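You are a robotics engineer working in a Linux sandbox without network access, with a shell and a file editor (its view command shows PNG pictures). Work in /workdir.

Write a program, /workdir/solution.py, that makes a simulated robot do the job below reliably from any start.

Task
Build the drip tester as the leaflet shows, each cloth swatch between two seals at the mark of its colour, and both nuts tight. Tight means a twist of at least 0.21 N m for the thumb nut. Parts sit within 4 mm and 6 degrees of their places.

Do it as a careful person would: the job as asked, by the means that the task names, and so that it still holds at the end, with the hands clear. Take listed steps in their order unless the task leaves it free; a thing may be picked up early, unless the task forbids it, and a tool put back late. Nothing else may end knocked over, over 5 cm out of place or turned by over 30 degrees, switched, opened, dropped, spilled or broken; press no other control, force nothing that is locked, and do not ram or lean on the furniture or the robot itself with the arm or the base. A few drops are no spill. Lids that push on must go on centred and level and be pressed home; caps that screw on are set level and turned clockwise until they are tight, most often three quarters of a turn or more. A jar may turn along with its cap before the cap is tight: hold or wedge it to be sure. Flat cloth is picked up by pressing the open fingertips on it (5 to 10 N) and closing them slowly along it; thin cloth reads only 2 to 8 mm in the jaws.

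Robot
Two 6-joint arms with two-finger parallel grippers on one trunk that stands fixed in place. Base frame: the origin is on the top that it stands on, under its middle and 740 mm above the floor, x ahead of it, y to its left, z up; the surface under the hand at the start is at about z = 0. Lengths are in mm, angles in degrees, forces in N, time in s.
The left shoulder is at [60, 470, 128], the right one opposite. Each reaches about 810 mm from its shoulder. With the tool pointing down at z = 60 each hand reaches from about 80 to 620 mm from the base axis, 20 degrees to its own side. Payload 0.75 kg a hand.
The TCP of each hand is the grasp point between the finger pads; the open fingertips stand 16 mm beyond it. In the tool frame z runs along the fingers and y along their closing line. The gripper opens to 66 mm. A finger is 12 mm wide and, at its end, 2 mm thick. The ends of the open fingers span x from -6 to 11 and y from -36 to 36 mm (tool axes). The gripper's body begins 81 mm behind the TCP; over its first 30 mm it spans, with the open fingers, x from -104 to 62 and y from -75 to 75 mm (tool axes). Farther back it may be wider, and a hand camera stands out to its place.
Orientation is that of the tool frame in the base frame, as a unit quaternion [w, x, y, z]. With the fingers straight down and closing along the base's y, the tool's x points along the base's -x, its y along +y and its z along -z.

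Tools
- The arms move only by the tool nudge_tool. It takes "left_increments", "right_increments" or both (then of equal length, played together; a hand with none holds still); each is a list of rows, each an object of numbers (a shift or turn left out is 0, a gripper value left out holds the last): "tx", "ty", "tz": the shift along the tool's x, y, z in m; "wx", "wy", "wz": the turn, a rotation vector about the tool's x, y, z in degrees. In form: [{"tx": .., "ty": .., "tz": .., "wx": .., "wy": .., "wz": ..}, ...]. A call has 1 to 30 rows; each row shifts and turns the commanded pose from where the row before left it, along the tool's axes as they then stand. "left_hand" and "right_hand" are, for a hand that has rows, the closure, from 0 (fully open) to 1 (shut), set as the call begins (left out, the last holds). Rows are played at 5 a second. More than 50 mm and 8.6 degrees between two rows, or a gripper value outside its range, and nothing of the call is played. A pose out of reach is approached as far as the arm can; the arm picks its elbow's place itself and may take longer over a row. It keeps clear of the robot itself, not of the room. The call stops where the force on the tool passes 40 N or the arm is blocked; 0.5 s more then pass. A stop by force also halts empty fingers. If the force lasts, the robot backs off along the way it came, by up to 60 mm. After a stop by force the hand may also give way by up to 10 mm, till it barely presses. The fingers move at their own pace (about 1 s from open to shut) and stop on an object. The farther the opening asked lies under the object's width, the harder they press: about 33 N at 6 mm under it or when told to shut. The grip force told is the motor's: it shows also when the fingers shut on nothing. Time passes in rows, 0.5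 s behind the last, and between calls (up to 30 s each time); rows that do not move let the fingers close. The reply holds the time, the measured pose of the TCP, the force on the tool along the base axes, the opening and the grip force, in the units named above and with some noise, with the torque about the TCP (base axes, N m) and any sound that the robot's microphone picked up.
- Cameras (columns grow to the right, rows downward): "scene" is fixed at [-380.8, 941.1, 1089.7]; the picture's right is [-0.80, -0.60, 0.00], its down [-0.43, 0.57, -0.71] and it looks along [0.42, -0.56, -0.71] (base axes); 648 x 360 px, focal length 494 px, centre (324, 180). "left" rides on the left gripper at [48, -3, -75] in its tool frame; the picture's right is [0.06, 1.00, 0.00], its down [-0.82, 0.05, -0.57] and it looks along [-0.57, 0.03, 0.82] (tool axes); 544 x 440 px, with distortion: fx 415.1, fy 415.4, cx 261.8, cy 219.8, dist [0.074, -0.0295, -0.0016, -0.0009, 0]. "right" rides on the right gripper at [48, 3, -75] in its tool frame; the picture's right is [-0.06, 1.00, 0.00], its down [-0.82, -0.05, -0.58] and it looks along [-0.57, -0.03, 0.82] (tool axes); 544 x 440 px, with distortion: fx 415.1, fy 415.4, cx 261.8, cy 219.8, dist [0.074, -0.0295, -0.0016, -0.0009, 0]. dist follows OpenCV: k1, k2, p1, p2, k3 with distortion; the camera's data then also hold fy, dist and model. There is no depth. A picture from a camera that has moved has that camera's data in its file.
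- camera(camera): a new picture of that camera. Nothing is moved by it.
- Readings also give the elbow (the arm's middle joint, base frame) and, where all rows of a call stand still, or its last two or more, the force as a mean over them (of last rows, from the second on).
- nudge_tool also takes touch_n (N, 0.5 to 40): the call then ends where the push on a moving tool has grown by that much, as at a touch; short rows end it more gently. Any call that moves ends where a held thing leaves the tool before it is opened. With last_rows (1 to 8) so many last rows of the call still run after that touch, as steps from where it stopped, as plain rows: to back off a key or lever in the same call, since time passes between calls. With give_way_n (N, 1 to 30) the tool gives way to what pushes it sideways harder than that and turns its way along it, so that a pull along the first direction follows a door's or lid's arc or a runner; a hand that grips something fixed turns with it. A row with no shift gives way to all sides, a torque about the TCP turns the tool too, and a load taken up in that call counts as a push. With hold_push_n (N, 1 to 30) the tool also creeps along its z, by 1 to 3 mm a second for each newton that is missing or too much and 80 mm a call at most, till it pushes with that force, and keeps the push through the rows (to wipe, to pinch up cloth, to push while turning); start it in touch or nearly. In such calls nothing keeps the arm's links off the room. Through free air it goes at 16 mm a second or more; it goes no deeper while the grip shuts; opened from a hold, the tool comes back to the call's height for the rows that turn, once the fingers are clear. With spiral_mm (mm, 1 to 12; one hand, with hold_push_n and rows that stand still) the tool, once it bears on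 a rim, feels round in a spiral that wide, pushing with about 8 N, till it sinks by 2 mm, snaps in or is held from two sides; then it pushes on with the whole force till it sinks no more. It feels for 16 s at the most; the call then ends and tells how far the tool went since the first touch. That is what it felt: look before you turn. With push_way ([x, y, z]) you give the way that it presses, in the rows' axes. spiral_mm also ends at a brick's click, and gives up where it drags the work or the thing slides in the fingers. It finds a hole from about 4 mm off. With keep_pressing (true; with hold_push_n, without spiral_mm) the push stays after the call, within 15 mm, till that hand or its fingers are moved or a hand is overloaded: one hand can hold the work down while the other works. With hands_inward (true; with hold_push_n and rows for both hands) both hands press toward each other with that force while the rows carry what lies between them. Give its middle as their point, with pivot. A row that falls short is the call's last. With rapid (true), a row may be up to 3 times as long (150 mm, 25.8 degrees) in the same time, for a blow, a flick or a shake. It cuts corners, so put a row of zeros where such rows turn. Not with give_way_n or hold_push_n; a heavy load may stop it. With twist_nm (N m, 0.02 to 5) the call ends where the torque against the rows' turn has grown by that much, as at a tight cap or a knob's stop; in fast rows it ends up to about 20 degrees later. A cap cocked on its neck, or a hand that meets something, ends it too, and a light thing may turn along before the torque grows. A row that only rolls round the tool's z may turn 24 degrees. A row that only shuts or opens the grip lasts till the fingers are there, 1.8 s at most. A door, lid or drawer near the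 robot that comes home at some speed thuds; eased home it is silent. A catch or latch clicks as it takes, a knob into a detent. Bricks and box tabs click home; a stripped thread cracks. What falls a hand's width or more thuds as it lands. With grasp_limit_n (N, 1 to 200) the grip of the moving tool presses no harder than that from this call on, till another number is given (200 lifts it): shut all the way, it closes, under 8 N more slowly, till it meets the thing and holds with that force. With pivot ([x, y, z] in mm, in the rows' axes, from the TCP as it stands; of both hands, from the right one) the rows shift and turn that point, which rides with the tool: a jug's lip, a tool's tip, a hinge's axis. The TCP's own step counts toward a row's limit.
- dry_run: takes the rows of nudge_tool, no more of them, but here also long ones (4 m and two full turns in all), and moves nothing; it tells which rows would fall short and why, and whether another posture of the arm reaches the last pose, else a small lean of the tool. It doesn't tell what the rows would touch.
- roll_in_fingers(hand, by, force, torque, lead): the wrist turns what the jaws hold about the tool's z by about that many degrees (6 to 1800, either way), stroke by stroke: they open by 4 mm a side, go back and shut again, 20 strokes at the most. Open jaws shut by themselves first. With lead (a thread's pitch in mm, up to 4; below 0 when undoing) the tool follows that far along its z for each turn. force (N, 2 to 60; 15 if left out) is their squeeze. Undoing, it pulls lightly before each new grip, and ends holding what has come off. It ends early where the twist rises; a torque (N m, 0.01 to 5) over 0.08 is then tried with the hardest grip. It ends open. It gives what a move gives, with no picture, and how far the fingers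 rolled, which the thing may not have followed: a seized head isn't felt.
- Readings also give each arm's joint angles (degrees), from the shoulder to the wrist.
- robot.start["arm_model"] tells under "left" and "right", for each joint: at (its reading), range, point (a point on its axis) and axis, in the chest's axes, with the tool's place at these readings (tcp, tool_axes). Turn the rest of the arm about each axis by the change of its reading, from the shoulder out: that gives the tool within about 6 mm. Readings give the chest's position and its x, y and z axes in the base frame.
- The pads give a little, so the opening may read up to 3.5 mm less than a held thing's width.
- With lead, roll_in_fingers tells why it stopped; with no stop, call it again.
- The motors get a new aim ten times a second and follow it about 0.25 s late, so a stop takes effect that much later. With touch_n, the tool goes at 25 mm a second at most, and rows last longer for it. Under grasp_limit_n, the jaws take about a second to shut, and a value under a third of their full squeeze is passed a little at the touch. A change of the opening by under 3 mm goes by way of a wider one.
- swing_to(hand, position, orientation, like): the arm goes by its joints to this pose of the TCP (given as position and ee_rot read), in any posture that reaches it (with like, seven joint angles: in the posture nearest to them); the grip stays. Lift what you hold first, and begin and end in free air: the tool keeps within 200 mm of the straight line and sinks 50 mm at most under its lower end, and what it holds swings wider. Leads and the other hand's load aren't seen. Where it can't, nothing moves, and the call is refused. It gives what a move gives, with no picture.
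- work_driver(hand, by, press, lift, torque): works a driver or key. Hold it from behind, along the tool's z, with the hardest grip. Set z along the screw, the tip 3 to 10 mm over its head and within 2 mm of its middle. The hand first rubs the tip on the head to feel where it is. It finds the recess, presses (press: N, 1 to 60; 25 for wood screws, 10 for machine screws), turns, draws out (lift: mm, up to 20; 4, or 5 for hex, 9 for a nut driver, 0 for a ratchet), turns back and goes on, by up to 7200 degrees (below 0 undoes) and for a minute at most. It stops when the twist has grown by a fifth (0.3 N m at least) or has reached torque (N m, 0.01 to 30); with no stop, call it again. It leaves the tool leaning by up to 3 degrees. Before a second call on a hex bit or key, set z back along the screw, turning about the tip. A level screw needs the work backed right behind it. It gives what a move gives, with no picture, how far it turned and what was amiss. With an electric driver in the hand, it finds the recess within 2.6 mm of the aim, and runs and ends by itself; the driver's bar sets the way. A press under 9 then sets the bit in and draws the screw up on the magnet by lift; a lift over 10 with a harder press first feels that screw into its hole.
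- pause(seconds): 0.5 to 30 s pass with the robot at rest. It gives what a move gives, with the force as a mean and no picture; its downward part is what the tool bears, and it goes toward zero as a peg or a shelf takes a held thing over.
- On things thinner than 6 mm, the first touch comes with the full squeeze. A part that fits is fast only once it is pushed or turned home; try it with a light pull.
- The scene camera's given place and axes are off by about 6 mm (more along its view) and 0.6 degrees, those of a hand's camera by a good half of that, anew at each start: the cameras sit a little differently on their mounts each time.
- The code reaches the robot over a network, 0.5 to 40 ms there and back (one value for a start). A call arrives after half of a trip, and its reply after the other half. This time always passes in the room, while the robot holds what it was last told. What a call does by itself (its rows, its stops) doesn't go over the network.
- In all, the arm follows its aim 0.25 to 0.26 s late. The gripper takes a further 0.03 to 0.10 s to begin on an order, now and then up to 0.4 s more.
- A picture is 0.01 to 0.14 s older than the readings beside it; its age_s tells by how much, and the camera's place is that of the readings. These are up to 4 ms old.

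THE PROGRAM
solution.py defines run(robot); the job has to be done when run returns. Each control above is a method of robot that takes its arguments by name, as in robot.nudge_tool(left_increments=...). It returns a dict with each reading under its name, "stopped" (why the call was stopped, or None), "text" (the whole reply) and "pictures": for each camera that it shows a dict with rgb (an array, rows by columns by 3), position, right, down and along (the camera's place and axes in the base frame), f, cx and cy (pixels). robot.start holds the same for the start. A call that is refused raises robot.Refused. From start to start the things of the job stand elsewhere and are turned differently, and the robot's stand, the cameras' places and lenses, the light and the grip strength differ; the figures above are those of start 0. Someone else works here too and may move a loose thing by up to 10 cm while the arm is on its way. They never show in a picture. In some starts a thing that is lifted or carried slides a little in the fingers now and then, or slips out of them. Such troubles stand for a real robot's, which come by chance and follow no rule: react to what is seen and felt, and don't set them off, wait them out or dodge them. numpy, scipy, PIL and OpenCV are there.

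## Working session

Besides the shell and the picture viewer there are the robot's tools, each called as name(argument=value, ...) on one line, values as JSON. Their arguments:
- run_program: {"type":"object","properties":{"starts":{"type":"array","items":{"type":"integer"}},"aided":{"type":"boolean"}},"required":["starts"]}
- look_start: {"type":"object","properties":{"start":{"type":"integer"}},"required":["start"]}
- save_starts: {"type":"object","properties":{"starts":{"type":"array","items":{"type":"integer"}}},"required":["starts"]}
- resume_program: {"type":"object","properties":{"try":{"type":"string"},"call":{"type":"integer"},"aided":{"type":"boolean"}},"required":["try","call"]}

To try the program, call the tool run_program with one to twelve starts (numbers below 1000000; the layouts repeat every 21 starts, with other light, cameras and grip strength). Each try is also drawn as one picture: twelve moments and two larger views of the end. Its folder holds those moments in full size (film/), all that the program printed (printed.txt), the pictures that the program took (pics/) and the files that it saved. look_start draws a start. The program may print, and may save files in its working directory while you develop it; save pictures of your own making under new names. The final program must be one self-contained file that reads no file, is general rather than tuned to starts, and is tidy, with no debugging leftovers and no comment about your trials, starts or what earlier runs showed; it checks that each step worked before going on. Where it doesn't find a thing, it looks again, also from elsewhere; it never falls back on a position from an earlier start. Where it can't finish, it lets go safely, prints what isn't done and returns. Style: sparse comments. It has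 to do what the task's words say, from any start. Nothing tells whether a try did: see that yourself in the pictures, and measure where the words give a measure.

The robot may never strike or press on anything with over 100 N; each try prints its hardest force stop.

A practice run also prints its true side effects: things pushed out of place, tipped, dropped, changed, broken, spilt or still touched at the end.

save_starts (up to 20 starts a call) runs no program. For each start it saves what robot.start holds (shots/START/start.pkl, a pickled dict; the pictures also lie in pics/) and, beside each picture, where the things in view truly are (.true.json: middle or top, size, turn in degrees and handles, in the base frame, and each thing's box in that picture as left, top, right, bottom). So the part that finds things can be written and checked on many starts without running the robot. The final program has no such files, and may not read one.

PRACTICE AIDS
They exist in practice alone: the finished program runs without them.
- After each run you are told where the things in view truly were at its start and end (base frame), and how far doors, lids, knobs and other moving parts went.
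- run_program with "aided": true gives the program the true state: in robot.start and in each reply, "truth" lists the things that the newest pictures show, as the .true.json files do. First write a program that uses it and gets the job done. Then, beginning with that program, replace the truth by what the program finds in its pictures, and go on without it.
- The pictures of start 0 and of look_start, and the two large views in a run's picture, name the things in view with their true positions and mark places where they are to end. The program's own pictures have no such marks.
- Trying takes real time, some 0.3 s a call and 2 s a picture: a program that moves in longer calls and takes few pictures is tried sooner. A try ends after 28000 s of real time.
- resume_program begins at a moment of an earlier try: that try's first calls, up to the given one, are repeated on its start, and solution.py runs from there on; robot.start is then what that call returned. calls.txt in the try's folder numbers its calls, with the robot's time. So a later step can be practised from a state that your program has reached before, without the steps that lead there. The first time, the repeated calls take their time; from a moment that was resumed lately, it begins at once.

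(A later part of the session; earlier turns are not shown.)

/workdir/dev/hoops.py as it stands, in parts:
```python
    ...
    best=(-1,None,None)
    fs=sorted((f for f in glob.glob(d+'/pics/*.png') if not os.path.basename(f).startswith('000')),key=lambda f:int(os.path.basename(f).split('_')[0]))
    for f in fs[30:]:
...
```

run_program(starts=[143,144,145,146,147,148,149,150,152,153])

```text
start 143: the program ran to its end; ended at 1000 s after 763 calls; force stops 0; side effects: none; picture: runs/034_start143/film.png
truly, at the start (base frame, mm): drip tester base middle [303.0, -34.0, 63.0], turned -93.0 degrees; white lower plate middle [403.0, 249.0, 17.0], turned -87.0 degrees; teal upper plate middle [413.0, -46.0, 14.0], turned -90.0 degrees; tube yoke middle [493.0, -269.0, 9.0], turned 128.0 degrees; drip cup middle [571.0, 312.0, 18.0], turned 154.0 degrees; spacer sleeve middle [275.0, 333.0, 25.0], turned -173.0 degrees; rubber seal middle [322.0, 172.0, 4.0], turned -80.0 degrees; rubber seal middle [323.0, 446.0, 4.0], turned -69.0 degrees; blue swatch hoop middle [109.0, -39.0, 4.0], turned 148.0 degrees; water tube middle [28.0, -250.0, 60.0], turned 11.0 degrees; funnel middle [238.0, 409.0, 28.0], turned -24.0 degrees; spacer sleeve middle [491.0, 471.0, 25.0], turned 46.0 degrees; rubber seal middle [321.0, 269.0, 4.0], turned -106.0 degrees; rubber seal middle [355.0, 566.0, 4.0], turned -120.0 degrees; orange swatch hoop middle [270.0, -354.0, 4.0], turned -39.0 degrees; water tube middle [230.0, -278.0, 60.0], turned 73.0 degrees
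truly, at the end (base frame, mm): drip tester base middle [302.0, -34.0, 63.0], turned -93.0 degrees; white lower plate middle [302.0, -35.0, 81.0], turned -93.0 degrees; teal upper plate middle [302.0, -34.0, 112.0], turned -93.0 degrees; tube yoke middle [302.0, -34.0, 227.0], turned -94.0 degrees; water tube middle [299.0, -74.0, 168.0], turned -36.0 degrees; funnel middle [304.0, 5.0, 247.0], turned -66.0 degrees; water tube middle [304.0, 7.0, 168.0], turned 85.0 degrees; funnel middle [299.0, -73.0, 247.0], turned 12.0 degrees; thumb nut middle [309.0, 72.0, 116.0], turned -77.0 degrees; thumb nut middle [296.0, -140.0, 116.0], turned -13.0 degrees; funnel block middle [418.0, 455.0, 13.0], turned -90.0 degrees
Trying again: the cup is not where it was.
Trying again: the orange hoop slipped out of the fingers.

start 144: the program ran to its end; ended at 870 s after 704 calls; force stops 0; side effects: none; picture: runs/034_start144/film.png
truly, at the start (base frame, mm): drip tester base middle [255.0, -119.0, 63.0], turned -87.0 degrees; white lower plate middle [403.0, 23.0, 17.0], turned -98.0 degrees; teal upper plate middle [368.0, -250.0, 14.0], turned -90.0 degrees; tube yoke middle [435.0, -487.0, 9.0], turned 152.0 degrees; drip cup middle [144.0, 254.0, 18.0], turned -157.0 degrees; spacer sleeve middle [49.0, -64.0, 25.0], turned -65.0 degrees; rubber seal middle [287.0, 73.0, 4.0], turned 5.0 degrees; rubber seal middle [195.0, 171.0, 4.0], turned 77.0 degrees; blue swatch hoop middle [79.0, -186.0, 4.0], turned -86.0 degrees; water tube middle [450.0, -388.0, 60.0], turned -117.0 degrees; funnel middle [497.0, 257.0, 28.0], turned -64.0 degrees; drip cup middle [135.0, -80.0, 18.0], turned -171.0 degrees; spacer sleeve middle [189.0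, 85.0, 25.0], turned 145.0 degrees; rubber seal middle [300.0, 163.0, 4.0], turned -75.0 degrees; rubber seal middle [196.0, 346.0, 4.0], turned -100.0 degrees; orange swatch hoop middle [354.0, -584.0, 4.0], turned 5.0 degrees
truly, at the end (base frame, mm): drip tester base middle [254.0, -119.0, 63.0], turned -87.0 degrees; white lower plate middle [254.0, -118.0, 81.0], turned -87.0 degrees; teal upper plate middle [254.0, -119.0, 112.0], turned -87.0 degrees; tube yoke middle [254.0, -118.0, 227.0], turned -87.0 degrees; drip cup middle [256.0, -160.0, 32.0], turned -153.0 degrees; rubber seal middle [253.0, -79.0, 78.0], turned -6.0 degrees; rubber seal middle [256.0, -158.0, 78.0], turned -85.0 degrees; blue swatch hoop middle [251.0, -79.0, 86.0], turned -82.0 degrees; water tube middle [256.0, -158.0, 168.0], turned -84.0 degrees; funnel middle [256.0, -158.0, 247.0], turned -148.0 degrees; drip cup middle [252.0, -78.0, 32.0], turned 132.0 degrees; spacer sleeve middle [259.0, -225.0, 39.0], turned 116.0 degrees; rubber seal middle [252.0, -79.0, 94.0], turned -117.0 degrees; rubber seal middle [255.0, -159.0, 94.0], turned 129.0 degrees; orange swatch hoop middle [256.0, -158.0, 86.0], turned 113.0 degrees; water tube middle [252.0, -79.0, 168.0], turned -30.0 degrees
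Trying again: the cup is not where it was.
Trying again: the tube does not sit in its place.

start 145: the program ran to its end; ended at 973 s after 725 calls; force stops 0; side effects: none; picture: runs/034_start145/film.png
truly, at the start (base frame, mm): drip tester base middle [295.0, 41.0, 63.0], turned -93.0 degrees; white lower plate middle [428.0, 224.0, 17.0], turned -90.0 degrees; teal upper plate middle [415.0, -82.0, 14.0], turned -86.0 degrees; tube yoke middle [373.0, -390.0, 9.0], turned -23.0 degrees; drip cup middle [246.0, 254.0, 18.0], turned -174.0 degrees; spacer sleeve middle [284.0, 573.0, 25.0], turned -1.0 degrees; rubber seal middle [321.0, 244.0, 4.0], turned -77.0 degrees; rubber seal middle [345.0, 435.0, 4.0], turned 137.0 degrees; blue swatch hoop middle [103.0, 60.0, 4.0], turned 150.0 degrees; water tube middle [218.0, -143.0, 60.0], turned 177.0 degrees; funnel middle [343.0, 384.0, 17.0], turned 145.0 degrees; drip cup middle [228.0, 407.0, 18.0], turned -12.0 degrees; spacer sleeve middle [579.0, 393.0, 25.0], turned 146.0 degrees; rubber seal middle [286.0, 329.0, 4.0], turned -71.0 degrees; rubber seal middle [238.0, 489.0, 4.0], turned -125.0 degrees; orange swatch hoop middle [173.0, 24.0, 4.0], turned 88.0 degrees
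truly, at the end (base frame, mm): drip tester base middle [295.0, 41.0, 63.0], turned -93.0 degrees; white lower plate middle [295.0, 41.0, 81.0], turned -93.0 degrees; teal upper plate middle [295.0, 40.0, 112.0], turned -93.0 degrees; tube yoke middle [294.0, 41.0, 227.0], turned 87.0 degrees; drip cup middle [293.0, 1.0, 32.0], turned 161.0 degrees; spacer sleeve middle [301.0, 147.0, 39.0], turned -69.0 degrees; blue swatch hoop middle [296.0, 80.0, 86.0], turned 162.0 degrees; water tube middle [293.0, 1.0, 168.0], turned 169.0 degrees; funnel middle [292.0, 1.0, 247.0], turned 139.0 degrees; drip cup middle [297.0, 80.0, 32.0], turned 30.0 degrees; spacer sleeve middle [290.0, -66.0, 39.0], turned 98.0 degrees; orange swatch hoop middle [293.0, 1.0, 86.0], turned 101.0 degrees; water tube middle [297.0, 80.0, 168.0], turned -168.0 degrees; funnel middle [296.0, 82.0, 247.0], turned 100.0 degrees; thumb nut middle [300.0, 147.0, 116.0], turned 62.0 degrees; thumb nut middle [290.0, -65.0, 116.0], turned 8.0 degrees
Trying again: the sleeve slipped out of the fingers.
Trying again: the cup is not where it was.

start 146: the program ran to its end; ended at 908 s after 789 calls; force stops 0; side effects: none; picture: runs/034_start146/film.png
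truly, at the start (base frame, mm): drip tester base middle [303.0, -98.0, 63.0], turned -86.0 degrees; white lower plate middle [419.0, 10.0, 17.0], turned -90.0 degrees; teal upper plate middle [426.0, -286.0, 14.0], turned -89.0 degrees; tube yoke middle [541.0, -461.0, 9.0], turned 3.0 degrees; drip cup middle [89.0, 87.0, 18.0], turned -158.0 degrees; spacer sleeve middle [166.0, -156.0, 25.0], turned -170.0 degrees; rubber seal middle [323.0, 83.0, 4.0], turned -90.0 degrees; rubber seal middle [298.0, 232.0, 4.0], turned -147.0 degrees; blue swatch hoop middle [347.0, -305.0, 4.0], turned -13.0 degrees; water tube middle [62.0, -239.0, 60.0], turned 30.0 degrees; funnel middle [188.0, 211.0, 28.0], turned -106.0 degrees; drip cup middle [124.0, 345.0, 18.0], turned 103.0 degrees; spacer sleeve middle [541.0, 231.0, 25.0], turned -42.0 degrees; rubber seal middle [333.0, 144.0, 4.0], turned -89.0 degrees; rubber seal middle [216.0, 337.0, 4.0], turned -68.0 degrees; orange swatch hoop middle [273.0, -328.0, 4.0], turned -86.0 degrees
truly, at the end (base frame, mm): drip tester base middle [302.0, -99.0, 63.0], turned -87.0 degrees; white lower plate middle [303.0, -98.0, 81.0], turned -87.0 degrees; teal upper plate middle [302.0, -98.0, 112.0], turned -87.0 degrees; tube yoke middle [301.0, -98.0, 227.0], turned 93.0 degrees; water tube middle [304.0, -138.0, 168.0], turned 3.0 degrees; funnel middle [304.0, -137.0, 247.0], turned -125.0 degrees; rubber seal middle [301.0, -58.0, 94.0], turned -110.0 degrees; water tube middle [300.0, -59.0, 168.0], turned -177.0 degrees; funnel middle [299.0, -59.0, 247.0], turned 47.0 degrees; thumb nut middle [297.0, 7.0, 116.0], turned -155.0 degrees; thumb nut middle [308.0, -205.0, 116.0], turned -68.0 degrees; funnel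 block middle [418.0, 255.0, 13.0], turned -90.0 degrees; leaflet middle [598.0, -134.0, 133.0], turned -83.0 degrees
Trying again: the sleeve slipped out of the fingers.
Trying again: the nut slipped out of the fingers.

start 147: the program ran to its end; ended at 916 s after 752 calls; force stops 0; side effects: none; picture: runs/034_start147/film.png
truly, at the start (base frame, mm): drip tester base middle [292.0, 78.0, 63.0], turned -98.0 degrees; white lower plate middle [418.0, 230.0, 17.0], turned -90.0 degrees; teal upper plate middle [456.0, -44.0, 14.0], turned -101.0 degrees; tube yoke middle [474.0, -306.0, 9.0], turned -135.0 degrees; drip cup middle [483.0, 204.0, 18.0], turned -91.0 degrees; spacer sleeve middle [249.0, 483.0, 25.0], turned 61.0 degrees; rubber seal middle [263.0, 302.0, 4.0], turned -96.0 degrees; blue swatch hoop middle [305.0, -171.0, 4.0], turned 4.0 degrees; water tube middle [312.0, -109.0, 60.0], turned -152.0 degrees; funnel middle [258.0, 333.0, 20.0], turned -130.0 degrees; drip cup middle [210.0, 547.0, 18.0], turned -16.0 degrees; spacer sleeve middle [130.0, 84.0, 25.0], turned -170.0 degrees; rubber seal middle [304.0, 367.0, 4.0], turned -90.0 degrees; rubber seal middle [359.0, 495.0, 4.0], turned -87.0 degrees; orange swatch hoop middle [283.0, -242.0, 4.0], turned -42.0 degrees; water tube middle [466.0, -203.0, 60.0], turned 5.0 degrees
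truly, at the end (base frame, mm): drip tester base middle [292.0, 79.0, 63.0], turned -98.0 degrees; white lower plate middle [292.0, 79.0, 81.0], turned -98.0 degrees; teal upper plate middle [292.0, 79.0, 112.0], turned -98.0 degrees; tube yoke middle [292.0, 79.0, 227.0], turned -97.0 degrees; drip cup middle [297.0, 118.0, 32.0], turned -22.0 degrees; spacer sleeve middle [306.0, 183.0, 39.0], turned 15.0 degrees; water tube middle [298.0, 118.0, 168.0], turned -143.0 degrees; funnel middle [286.0, 39.0, 247.0], turned 7.0 degrees; drip cup middle [287.0, 38.0, 32.0], turned -113.0 degrees; spacer sleeve middle [277.0, -27.0, 39.0], turned 150.0 degrees; water tube middle [287.0, 39.0, 168.0], turned 44.0 degrees; funnel middle [296.0, 118.0, 247.0], turned 59.0 degrees; thumb nut middle [306.0, 184.0, 116.0], turned -74.0 degrees; thumb nut middle [278.0, -26.0, 116.0], turned -150.0 degrees; funnel block middle [419.0, 453.0, 13.0], turned -90.0 degrees

start 148: the program ran to its end; ended at 1154 s after 921 calls; force stops 0; side effects: none; picture: runs/034_start148/film.png
truly, at the start (base frame, mm): drip tester base middle [278.0, 88.0, 63.0], turned -96.0 degrees; white lower plate middle [408.0, 216.0, 17.0], turned -92.0 degrees; teal upper plate middle [418.0, -50.0, 14.0], turned -90.0 degrees; tube yoke middle [558.0, -241.0, 9.0], turned 43.0 degrees; drip cup middle [120.0, 37.0, 18.0], turned 121.0 degrees; spacer sleeve middle [361.0, 580.0, 25.0], turned -132.0 degrees; rubber seal middle [302.0, 270.0, 4.0], turned -85.0 degrees; rubber seal middle [324.0, 440.0, 4.0], turned -104.0 degrees; blue swatch hoop middle [391.0, -323.0, 4.0], turned -92.0 degrees; water tube middle [45.0, -262.0, 60.0], turned -80.0 degrees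; funnel middle [225.0, 335.0, 28.0], turned -127.0 degrees; drip cup middle [205.0, 450.0, 18.0], turned 20.0 degrees; spacer sleeve middle [164.0, 177.0, 25.0], turned 30.0 degrees; rubber seal middle [313.0, 351.0, 4.0], turned -115.0 degrees; rubber seal middle [255.0, 557.0, 4.0], turned -63.0 degrees; orange swatch hoop middle [445.0, -227.0, 4.0], turned -169.0 degrees
truly, at the end (base frame, mm): drip tester base middle [278.0, 88.0, 63.0], turned -96.0 degrees; white lower plate middle [278.0, 88.0, 81.0], turned -96.0 degrees; teal upper plate middle [278.0, 87.0, 112.0], turned -96.0 degrees; tube yoke middle [278.0, 87.0, 227.0], turned -95.0 degrees; drip cup middle [274.0, 48.0, 32.0], turned 131.0 degrees; spacer sleeve middle [290.0, 193.0, 39.0], turned 168.0 degrees; water tube middle [274.0, 47.0, 168.0], turned -95.0 degrees; funnel middle [281.0, 126.0, 247.0], turned -132.0 degrees; drip cup middle [282.0, 127.0, 32.0], turned -45.0 degrees; spacer sleeve middle [266.0, -17.0, 39.0], turned 58.0 degrees; water tube middle [283.0, 126.0, 168.0], turned -3.0 degrees; funnel middle [274.0, 46.0, 247.0], turned 143.0 degrees; thumb nut middle [289.0, 193.0, 116.0], turned -82.0 degrees; thumb nut middle [267.0, -18.0, 116.0], turned -169.0 degrees; funnel block middle [418.0, 454.0, 13.0], turned -90.0 degrees; leaflet middle [578.0, 133.0, 133.0], turned -95.0 degrees
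Trying again: the cup slipped out of the fingers.
Trying again: the seal slipped out of the fingers.
Trying again: the seal slipped out of the fingers.
Trying again: the nut is not tight.
Trying again: no way to set the yoke down.

start 149: the program ran to its end; ended at 837 s after 716 calls; force stops 0; side effects: none; picture: runs/034_start149/film.png
truly, at the start (base frame, mm): drip tester base middle [300.0, -7.0, 63.0], turned -88.0 degrees; white lower plate middle [417.0, 144.0, 17.0], turned -90.0 degrees; teal upper plate middle [419.0, -150.0, 14.0], turned -89.0 degrees; tube yoke middle [222.0, -423.0, 9.0], turned 99.0 degrees; drip cup middle [205.0, 423.0, 18.0], turned -165.0 degrees; spacer sleeve middle [258.0, 420.0, 25.0], turned -10.0 degrees; rubber seal middle [224.0, 196.0, 4.0], turned -80.0 degrees; rubber seal middle [327.0, 332.0, 4.0], turned -59.0 degrees; blue swatch hoop middle [190.0, -150.0, 4.0], turned -16.0 degrees; water tube middle [185.0, -58.0, 60.0], turned -54.0 degrees; funnel middle [219.0, 350.0, 28.0], turned 159.0 degrees; drip cup middle [129.0, 114.0, 18.0], turned 138.0 degrees; spacer sleeve middle [123.0, 309.0, 25.0], turned 35.0 degrees; rubber seal middle [293.0, 246.0, 4.0], turned -78.0 degrees; rubber seal middle [346.0, 424.0, 4.0], turned 53.0 degrees; orange swatch hoop middle [275.0, -200.0, 4.0], turned 99.0 degrees
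truly, at the end (base frame, mm): drip tester base middle [300.0, -7.0, 63.0], turned -88.0 degrees; white lower plate middle [299.0, -7.0, 81.0], turned -88.0 degrees; teal upper plate middle [300.0, -7.0, 112.0], turned -88.0 degrees; tube yoke middle [300.0, -8.0, 227.0], turned -88.0 degrees; water tube middle [300.0, -47.0, 168.0], turned -68.0 degrees; funnel middle [301.0, -47.0, 247.0], turned 6.0 degrees; water tube middle [298.0, 33.0, 168.0], turned 160.0 degrees; funnel middle [298.0, 32.0, 247.0], turned 158.0 degrees; thumb nut middle [303.0, -113.0, 116.0], turned 112.0 degrees; thumb nut middle [296.0, 99.0, 116.0], turned 101.0 degrees; funnel block middle [418.0, 355.0, 13.0], turned -90.0 degrees

start 150: the program ran to its end; ended at 864 s after 697 calls; force stops 0; side effects: none; picture: runs/034_start150/film.png
truly, at the start (base frame, mm): drip tester base middle [273.0, -41.0, 63.0], turned -84.0 degrees; white lower plate middle [470.0, 97.0, 17.0], turned -88.0 degrees; teal upper plate middle [397.0, -175.0, 14.0], turned -85.0 degrees; tube yoke middle [360.0, -477.0, 9.0], turned 88.0 degrees; drip cup middle [134.0, 207.0, 18.0], turned 153.0 degrees; spacer sleeve middle [243.0, 185.0, 25.0], turned -60.0 degrees; rubber seal middle [324.0, 191.0, 4.0], turned -75.0 degrees; rubber seal middle [337.0, 326.0, 4.0], turned -95.0 degrees; blue swatch hoop middle [302.0, -343.0, 4.0], turned 161.0 degrees; water tube middle [167.0, -305.0, 60.0], turned -172.0 degrees; funnel middle [247.0, 285.0, 28.0], turned -61.0 degrees; drip cup middle [167.0, 355.0, 18.0], turned 107.0 degrees; spacer sleeve middle [494.0, 417.0, 25.0], turned -43.0 degrees; rubber seal middle [325.0, 261.0, 4.0], turned -94.0 degrees; rubber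 seal middle [386.0, 512.0, 4.0], turned 131.0 degrees; orange swatch hoop middle [216.0, -371.0, 4.0], turned 121.0 degrees
truly, at the end (base frame, mm): drip tester base middle [272.0, -41.0, 63.0], turned -85.0 degrees; white lower plate middle [272.0, -41.0, 81.0], turned -85.0 degrees; teal upper plate middle [271.0, -41.0, 112.0], turned 95.0 degrees; tube yoke middle [271.0, -40.0, 227.0], turned -85.0 degrees; water tube middle [268.0, -1.0, 168.0], turned -167.0 degrees; funnel middle [268.0, 1.0, 247.0], turned -12.0 degrees; water tube middle [275.0, -80.0, 168.0], turned 161.0 degrees; funnel middle [275.0, -80.0, 247.0], turned -7.0 degrees; thumb nut middle [281.0, -147.0, 116.0], turned 62.0 degrees; thumb nut middle [262.0, 64.0, 116.0], turned 69.0 degrees; funnel block middle [418.0, 355.0, 13.0], turned -90.0 degrees
Trying again: the right arm was stopped: out of reach.

start 152: the program ran to its end; ended at 799 s after 637 calls; force stops 0; side effects: none; picture: runs/034_start152/film.png
truly, at the start (base frame, mm): drip tester base middle [294.0, 6.0, 63.0], turned -90.0 degrees; white lower plate middle [139.0, 155.0, 17.0], turned -98.0 degrees; teal upper plate middle [418.0, -150.0, 14.0], turned -90.0 degrees; tube yoke middle [339.0, -521.0, 9.0], turned 153.0 degrees; drip cup middle [393.0, 237.0, 18.0], turned -16.0 degrees; spacer sleeve middle [247.0, 484.0, 25.0], turned -12.0 degrees; rubber seal middle [439.0, 138.0, 4.0], turned -117.0 degrees; rubber seal middle [244.0, 371.0, 4.0], turned -96.0 degrees; blue swatch hoop middle [166.0, -163.0, 4.0], turned -85.0 degrees; water tube middle [501.0, -247.0, 60.0], turned -96.0 degrees; funnel middle [350.0, 502.0, 28.0], turned -133.0 degrees; drip cup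 middle [466.0, 35.0, 18.0], turned 24.0 degrees; spacer sleeve middle [179.0, 349.0, 25.0], turned -96.0 degrees; rubber seal middle [230.0, 291.0, 4.0], turned -103.0 degrees; rubber seal middle [308.0, 296.0, 4.0], turned -122.0 degrees; orange swatch hoop middle [227.0, -264.0, 4.0], turned -120.0 degrees
truly, at the end (base frame, mm): drip tester base middle [294.0, 6.0, 63.0], turned -90.0 degrees; white lower plate middle [294.0, 6.0, 81.0], turned -90.0 degrees; teal upper plate middle [294.0, 6.0, 112.0], turned -90.0 degrees; tube yoke middle [294.0, 6.0, 227.0], turned -90.0 degrees; drip cup middle [294.0, -34.0, 32.0], turned -46.0 degrees; water tube middle [294.0, -34.0, 168.0], turned -67.0 degrees; funnel middle [295.0, -34.0, 247.0], turned 84.0 degrees; water tube middle [295.0, 46.0, 168.0], turned 128.0 degrees; funnel middle [294.0, 46.0, 247.0], turned -126.0 degrees; funnel block middle [418.0, 355.0, 13.0], turned -90.0 degrees

start 153: the program ran to its end; ended at 1103 s after 921 calls; force stops 0; side effects: none; picture: runs/034_start153/film.png
truly, at the start (base frame, mm): drip tester base middle [303.0, -58.0, 63.0], turned -87.0 degrees; white lower plate middle [423.0, 125.0, 17.0], turned -92.0 degrees; teal upper plate middle [439.0, -142.0, 14.0], turned -95.0 degrees; tube yoke middle [465.0, -334.0, 9.0], turned 177.0 degrees; drip cup middle [158.0, 161.0, 18.0], turned -16.0 degrees; spacer sleeve middle [174.0, 324.0, 25.0], turned 42.0 degrees; rubber seal middle [281.0, 178.0, 4.0], turned -102.0 degrees; rubber seal middle [237.0, 300.0, 4.0], turned -96.0 degrees; blue swatch hoop middle [181.0, -226.0, 4.0], turned 167.0 degrees; water tube middle [83.0, -192.0, 60.0], turned -23.0 degrees; funnel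 middle [293.0, 148.0, 20.0], turned 29.0 degrees; spacer sleeve middle [503.0, 209.0, 25.0], turned 71.0 degrees; rubber seal middle [303.0, 284.0, 4.0], turned -98.0 degrees; rubber seal middle [349.0, 356.0, 4.0], turned -78.0 degrees; orange swatch hoop middle [105.0, -275.0, 4.0], turned -152.0 degrees; water tube middle [389.0, -436.0, 60.0], turned -4.0 degrees
truly, at the end (base frame, mm): drip tester base middle [301.0, -59.0, 63.0], turned -88.0 degrees; white lower plate middle [302.0, -59.0, 81.0], turned -88.0 degrees; teal upper plate middle [302.0, -59.0, 112.0], turned -88.0 degrees; tube yoke middle [303.0, -60.0, 227.0], turned -88.0 degrees; water tube middle [303.0, -99.0, 168.0], turned -52.0 degrees; funnel middle [301.0, -20.0, 247.0], turned -119.0 degrees; water tube middle [301.0, -19.0, 168.0], turned 58.0 degrees; funnel middle [304.0, -99.0, 247.0], turned 73.0 degrees; thumb nut middle [298.0, 47.0, 116.0], turned -151.0 degrees; thumb nut middle [304.0, -165.0, 116.0], turned -17.0 degrees; funnel block middle [418.0, 355.0, 13.0], turned -90.0 degrees
Trying again: the funnel does not go in.
Trying again: the nut is not where it was.
Trying again: the nut is not where it was.
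Trying again: the funnel does not go in.
Trying again: the funnel does not go in.
```

```bash
cd /workdir; cat dev/hoops.py | head -30; ls runs/034_start152/film | tail -4; ls runs/034_start152/pics | tail -4; python dev/hoops.py 034; python - <<'E'
import cv2,glob,numpy as np
ims=[]
for d in sorted(glob.glob('/workdir/runs/034_start*')):
    fs=sorted(glob.glob(d+'/pics/*.png')+glob.glob(d+'/pics/*.jpg')); im=cv2.imread(fs[-1]); im=cv2.resize(im,None,fx=.6,fy=.6,interpolation=cv2.INTER_AREA)
    f=cv2.imread(d+'/film.png')[620:980,0:640]; f=cv2.imread(sorted(glob.glob(d+'/film/*'))[11]); f=cv2.resize(f,(int(f.shape[1]*264/f.shape[0]),264),interpolation=cv2.INTER_AREA)
    t=np.hstack([f,im[:264]]); cv2.putText(t,d[-3:],(4,20),0,.7,(0,0,255),2); ims.append(t)
w=max(i.shape[1] for i in ims); ims=[np.pad(i,((0,0),(0,w-i.shape[1]),(0,0))) for i in ims]
cv2.imwrite('/workdir/tmp/ends.png',np.vstack([np.hstack(ims[i:i+2]) for i in range(0,10,2)]))
E
```

```text
# for each run of a batch: the picture that shows most of both hoops on the white plate. hoops.py 022
import sys,glob,os,cv2,numpy as np
ims=[]
for d in sorted(glob.glob('/workdir/runs/%s_start*'%sys.argv[1]),key=lambda d:int(d.split('start')[1])):
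    best=(-1,None,None)
    fs=sorted((f for f in glob.glob(d+'/pics/*.png') if not os.path.basename(f).startswith('000')),key=lambda f:int(os.path.basename(f).split('_')[0]))
    for f in fs[30:]:
        im=cv2.imread(f); b,g,r=np.log(im[::2,::2].astype(np.float32)+10).transpose(2,0,1)
        B=((b-g>.45)).astype(np.uint8); O=((r-g>.45)&(r>4.5)).astype(np.uint8); W=cv2.dilate(((b>4.9)&(r-b<.12)&(r-b>-.15)).astype(np.uint8),np.ones((9,9)))
        sc=[];cs=[]
        for M in (B,O):
            n,l,s,c=cv2.connectedComponentsWithStats(M); a=np.sort(s[1:,4])[::-1]; sc.append(min(a[1]*4,a[0]) if len(a)>1 else 0); cs.append(c[1+np.argmax(s[1:,4])] if n>1 else np.zeros(2))
        s=min(sc)*(np.linalg.norm(cs[0]-cs[1])<110)
        if s>best[0]: best=(s,im,f)
    im=cv2.resize(cv2.rotate(best[1],cv2.ROTATE_180),None,fx=.6,fy=.6,interpolation=cv2.INTER_AREA); cv2.putText(im,d.split('/')[-1]+' '+os.path.basename(best[2]),(2,14),0,.45,(0,0,255),1); ims.append(im)
ims+=[0*ims[0]]*(-len(ims)%4)
cv2.imwrite('/workdir/tmp/m.png',np.vstack([np.hstack(ims[i:i+4]) for i in range(0,len(ims),4)]))
08_442s.png
09_613s.png
10_716s.png
11_799s.png
679_left.json
679_left.png
687_left.json
687_left.png
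```

View /workdir/tmp/m.png

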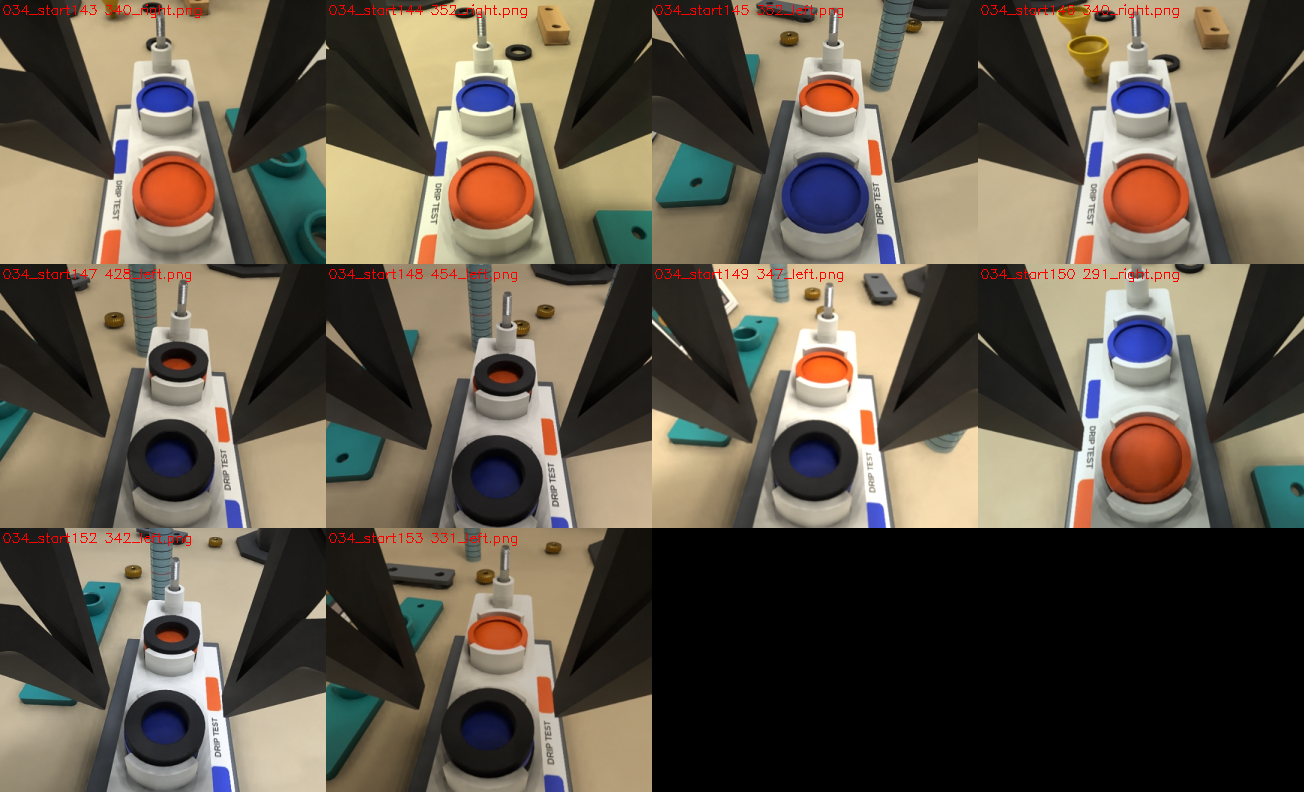

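View /workdir/tmp/ends.png

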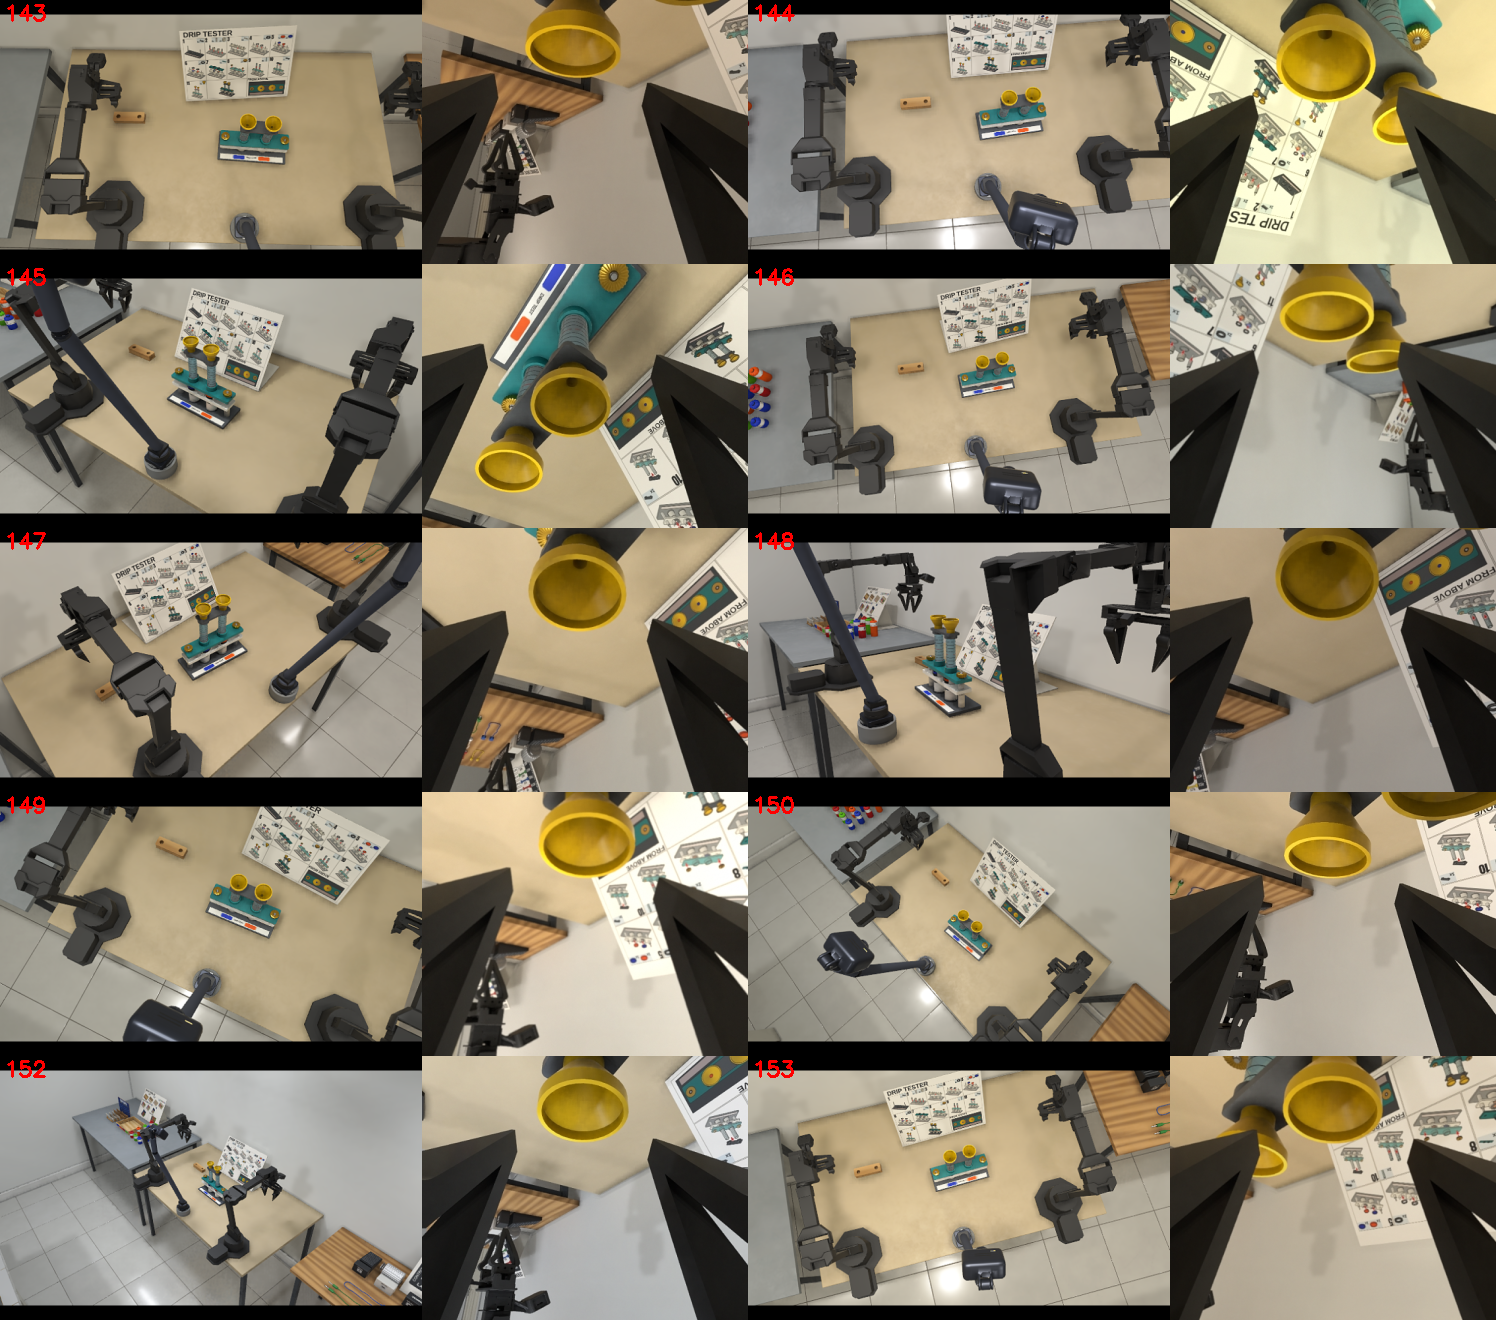

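```bash
cd /workdir; for d in runs/034_start*; do echo "$d: $(cat $d/printed.txt | tr '\n' '|' | sed 's/Trying again: //g' | cut -c1-260)"; done; cmp solution.py sol_034.py && cmp solution.py runs/034_start143/solution.py && echo same; python - <<'E'
import cv2,glob,os,numpy as np
rows=[]
for s in (152,144):
    fs=sorted(glob.glob('/workdir/runs/034_start%d/pics/*.png'%s),key=lambda f:int(os.path.basename(f).split('_')[0]))
    pick=[fs[k] for k in (-26,-24,-23,-22,-19,-18,-17,-14,-13,-12)]
    ims=[cv2.resize(cv2.rotate(cv2.imread(f),cv2.ROTATE_180),None,fx=.6,fy=.6,interpolation=cv2.INTER_AREA) for f in pick]
    for im,f in zip(ims,pick): cv2.putText(im,'%d %s'%(s,os.path.basename(f)),(2,14),0,.45,(0,0,255),1)
    rows+=[np.hstack(ims[:5]),np.hstack(ims[5:])]
cv2.imwrite('/workdir/tmp/m.png',np.vstack(rows))
E
```

```text
runs/034_start143: the cup is not where it was.|the orange hoop slipped out of the fingers.|
runs/034_start144: the cup is not where it was.|the tube does not sit in its place.|
runs/034_start145: the sleeve slipped out of the fingers.|the cup is not where it was.|
runs/034_start146: the sleeve slipped out of the fingers.|the nut slipped out of the fingers.|
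runs/034_start147: 
runs/034_start148: the cup slipped out of the fingers.|the seal slipped out of the fingers.|the seal slipped out of the fingers.|the nut is not tight.|no way to set the yoke down.|
runs/034_start149: 
runs/034_start150: the right arm was stopped: out of reach.|
runs/034_start152: 
runs/034_start153: the funnel does not go in.|the nut is not where it was.|the nut is not where it was.|the funnel does not go in.|the funnel does not go in.|
same
```

View /workdir/tmp/m.png

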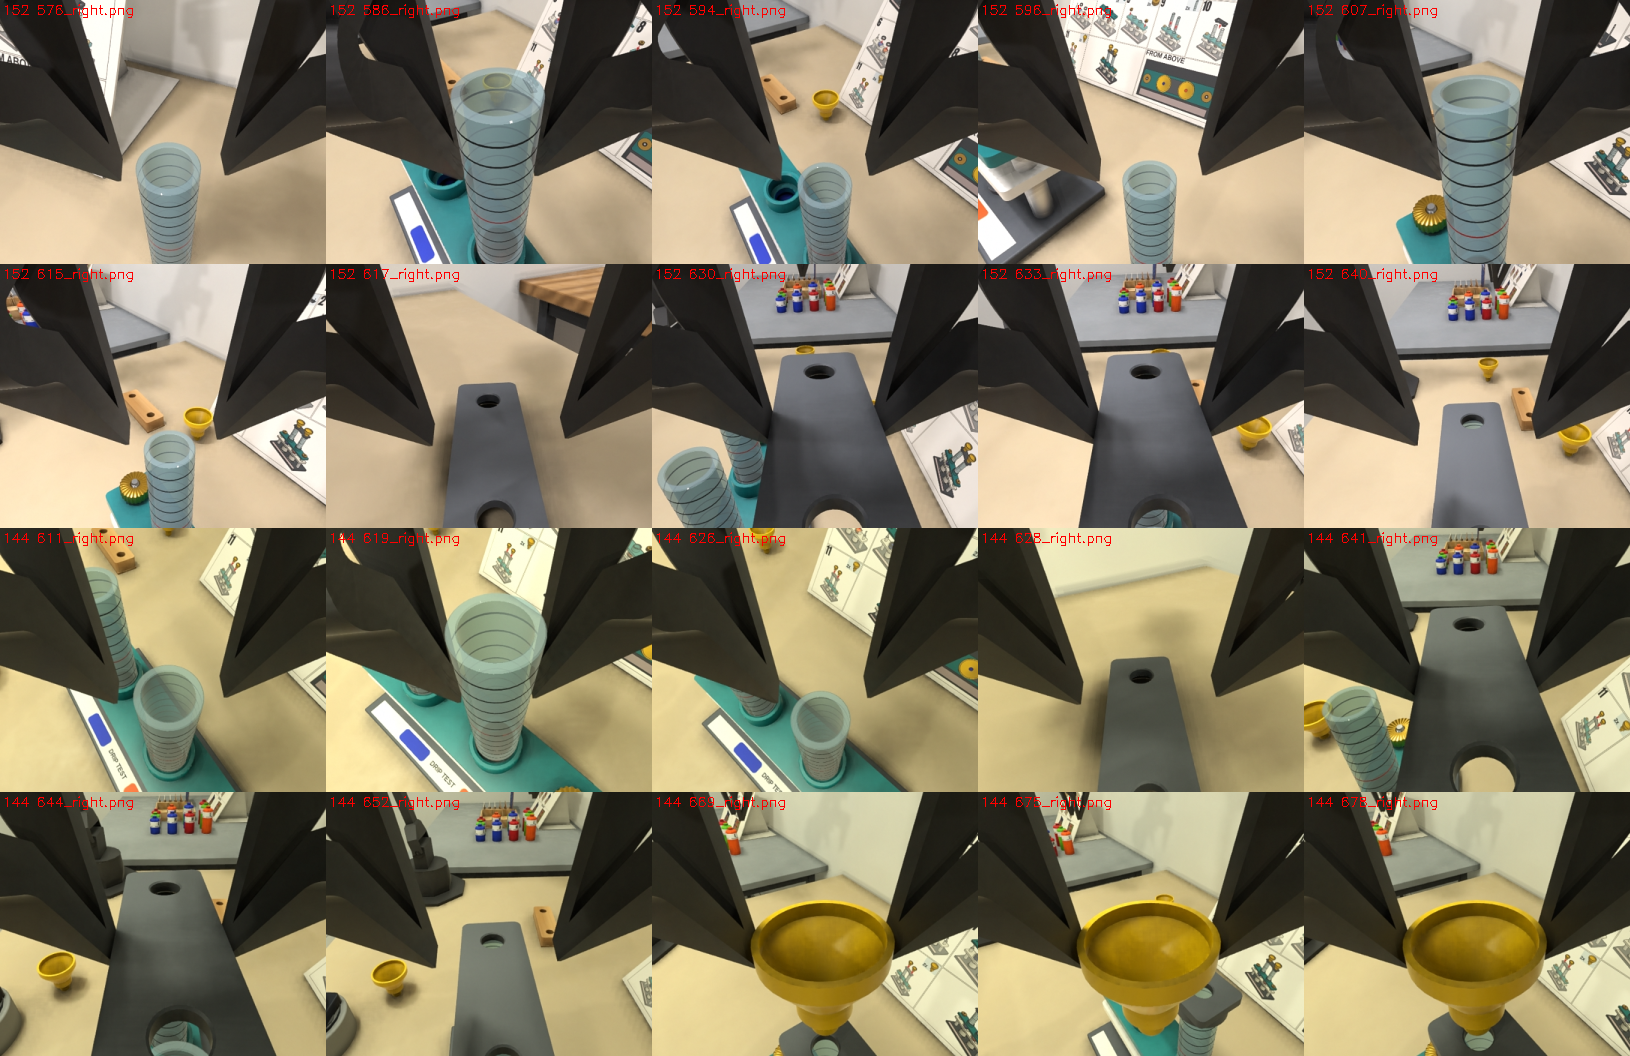

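```bash
cd /workdir; python - <<'E'
import cv2,glob,os,numpy as np
rows=[]
for s in (152,144):
    fs=sorted(glob.glob('/workdir/runs/034_start%d/pics/*.png'%s),key=lambda f:int(os.path.basename(f).split('_')[0]))[20:]
    def has(f):
        im=cv2.imread(f); b,g,r=np.log(im.astype(np.float32)+10).transpose(2,0,1)
        c=np.s_[60:330,200:330]
        return ((b-g<-.7)&(r-g>0)&(r-g<.45))[c].mean()>.05 and (r-g<-.4)[c].mean()>.08
    ok=[has(f) for f in fs]
    last=[f for k,f in enumerate(fs[:-1]) if ok[k] and not ok[k+1] and ok[k-1]][:4]
    ims=[cv2.resize(cv2.rotate(cv2.imread(f),cv2.ROTATE_180),None,fx=.7,fy=.7,interpolation=cv2.INTER_AREA) for f in last]
    for im,f in zip(ims,last): cv2.putText(im,'%d %s'%(s,os.path.basename(f)),(2,14),0,.45,(0,0,255),1)
    rows.append(np.hstack(ims+[0*ims[0]]*(4-len(ims))))
cv2.imwrite('/workdir/tmp/m.png',np.vstack(rows))
E
```

```text
(no output)
```

View /workdir/tmp/m.png

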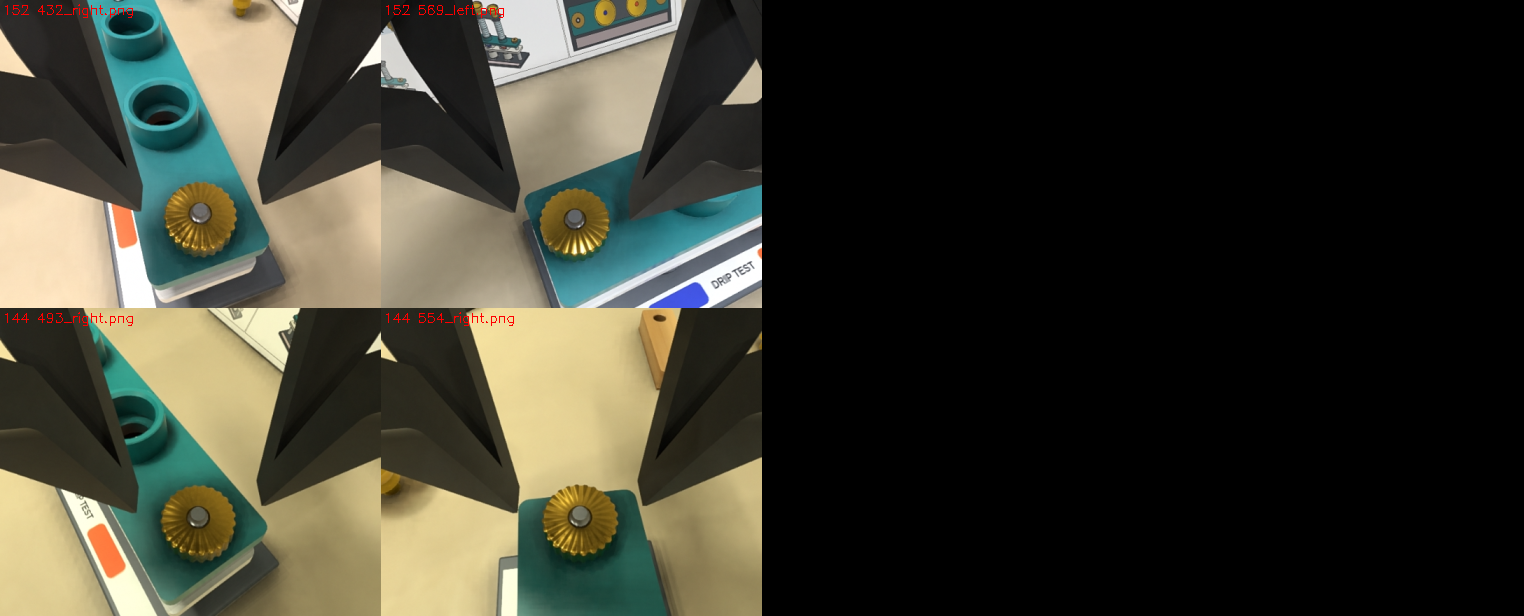

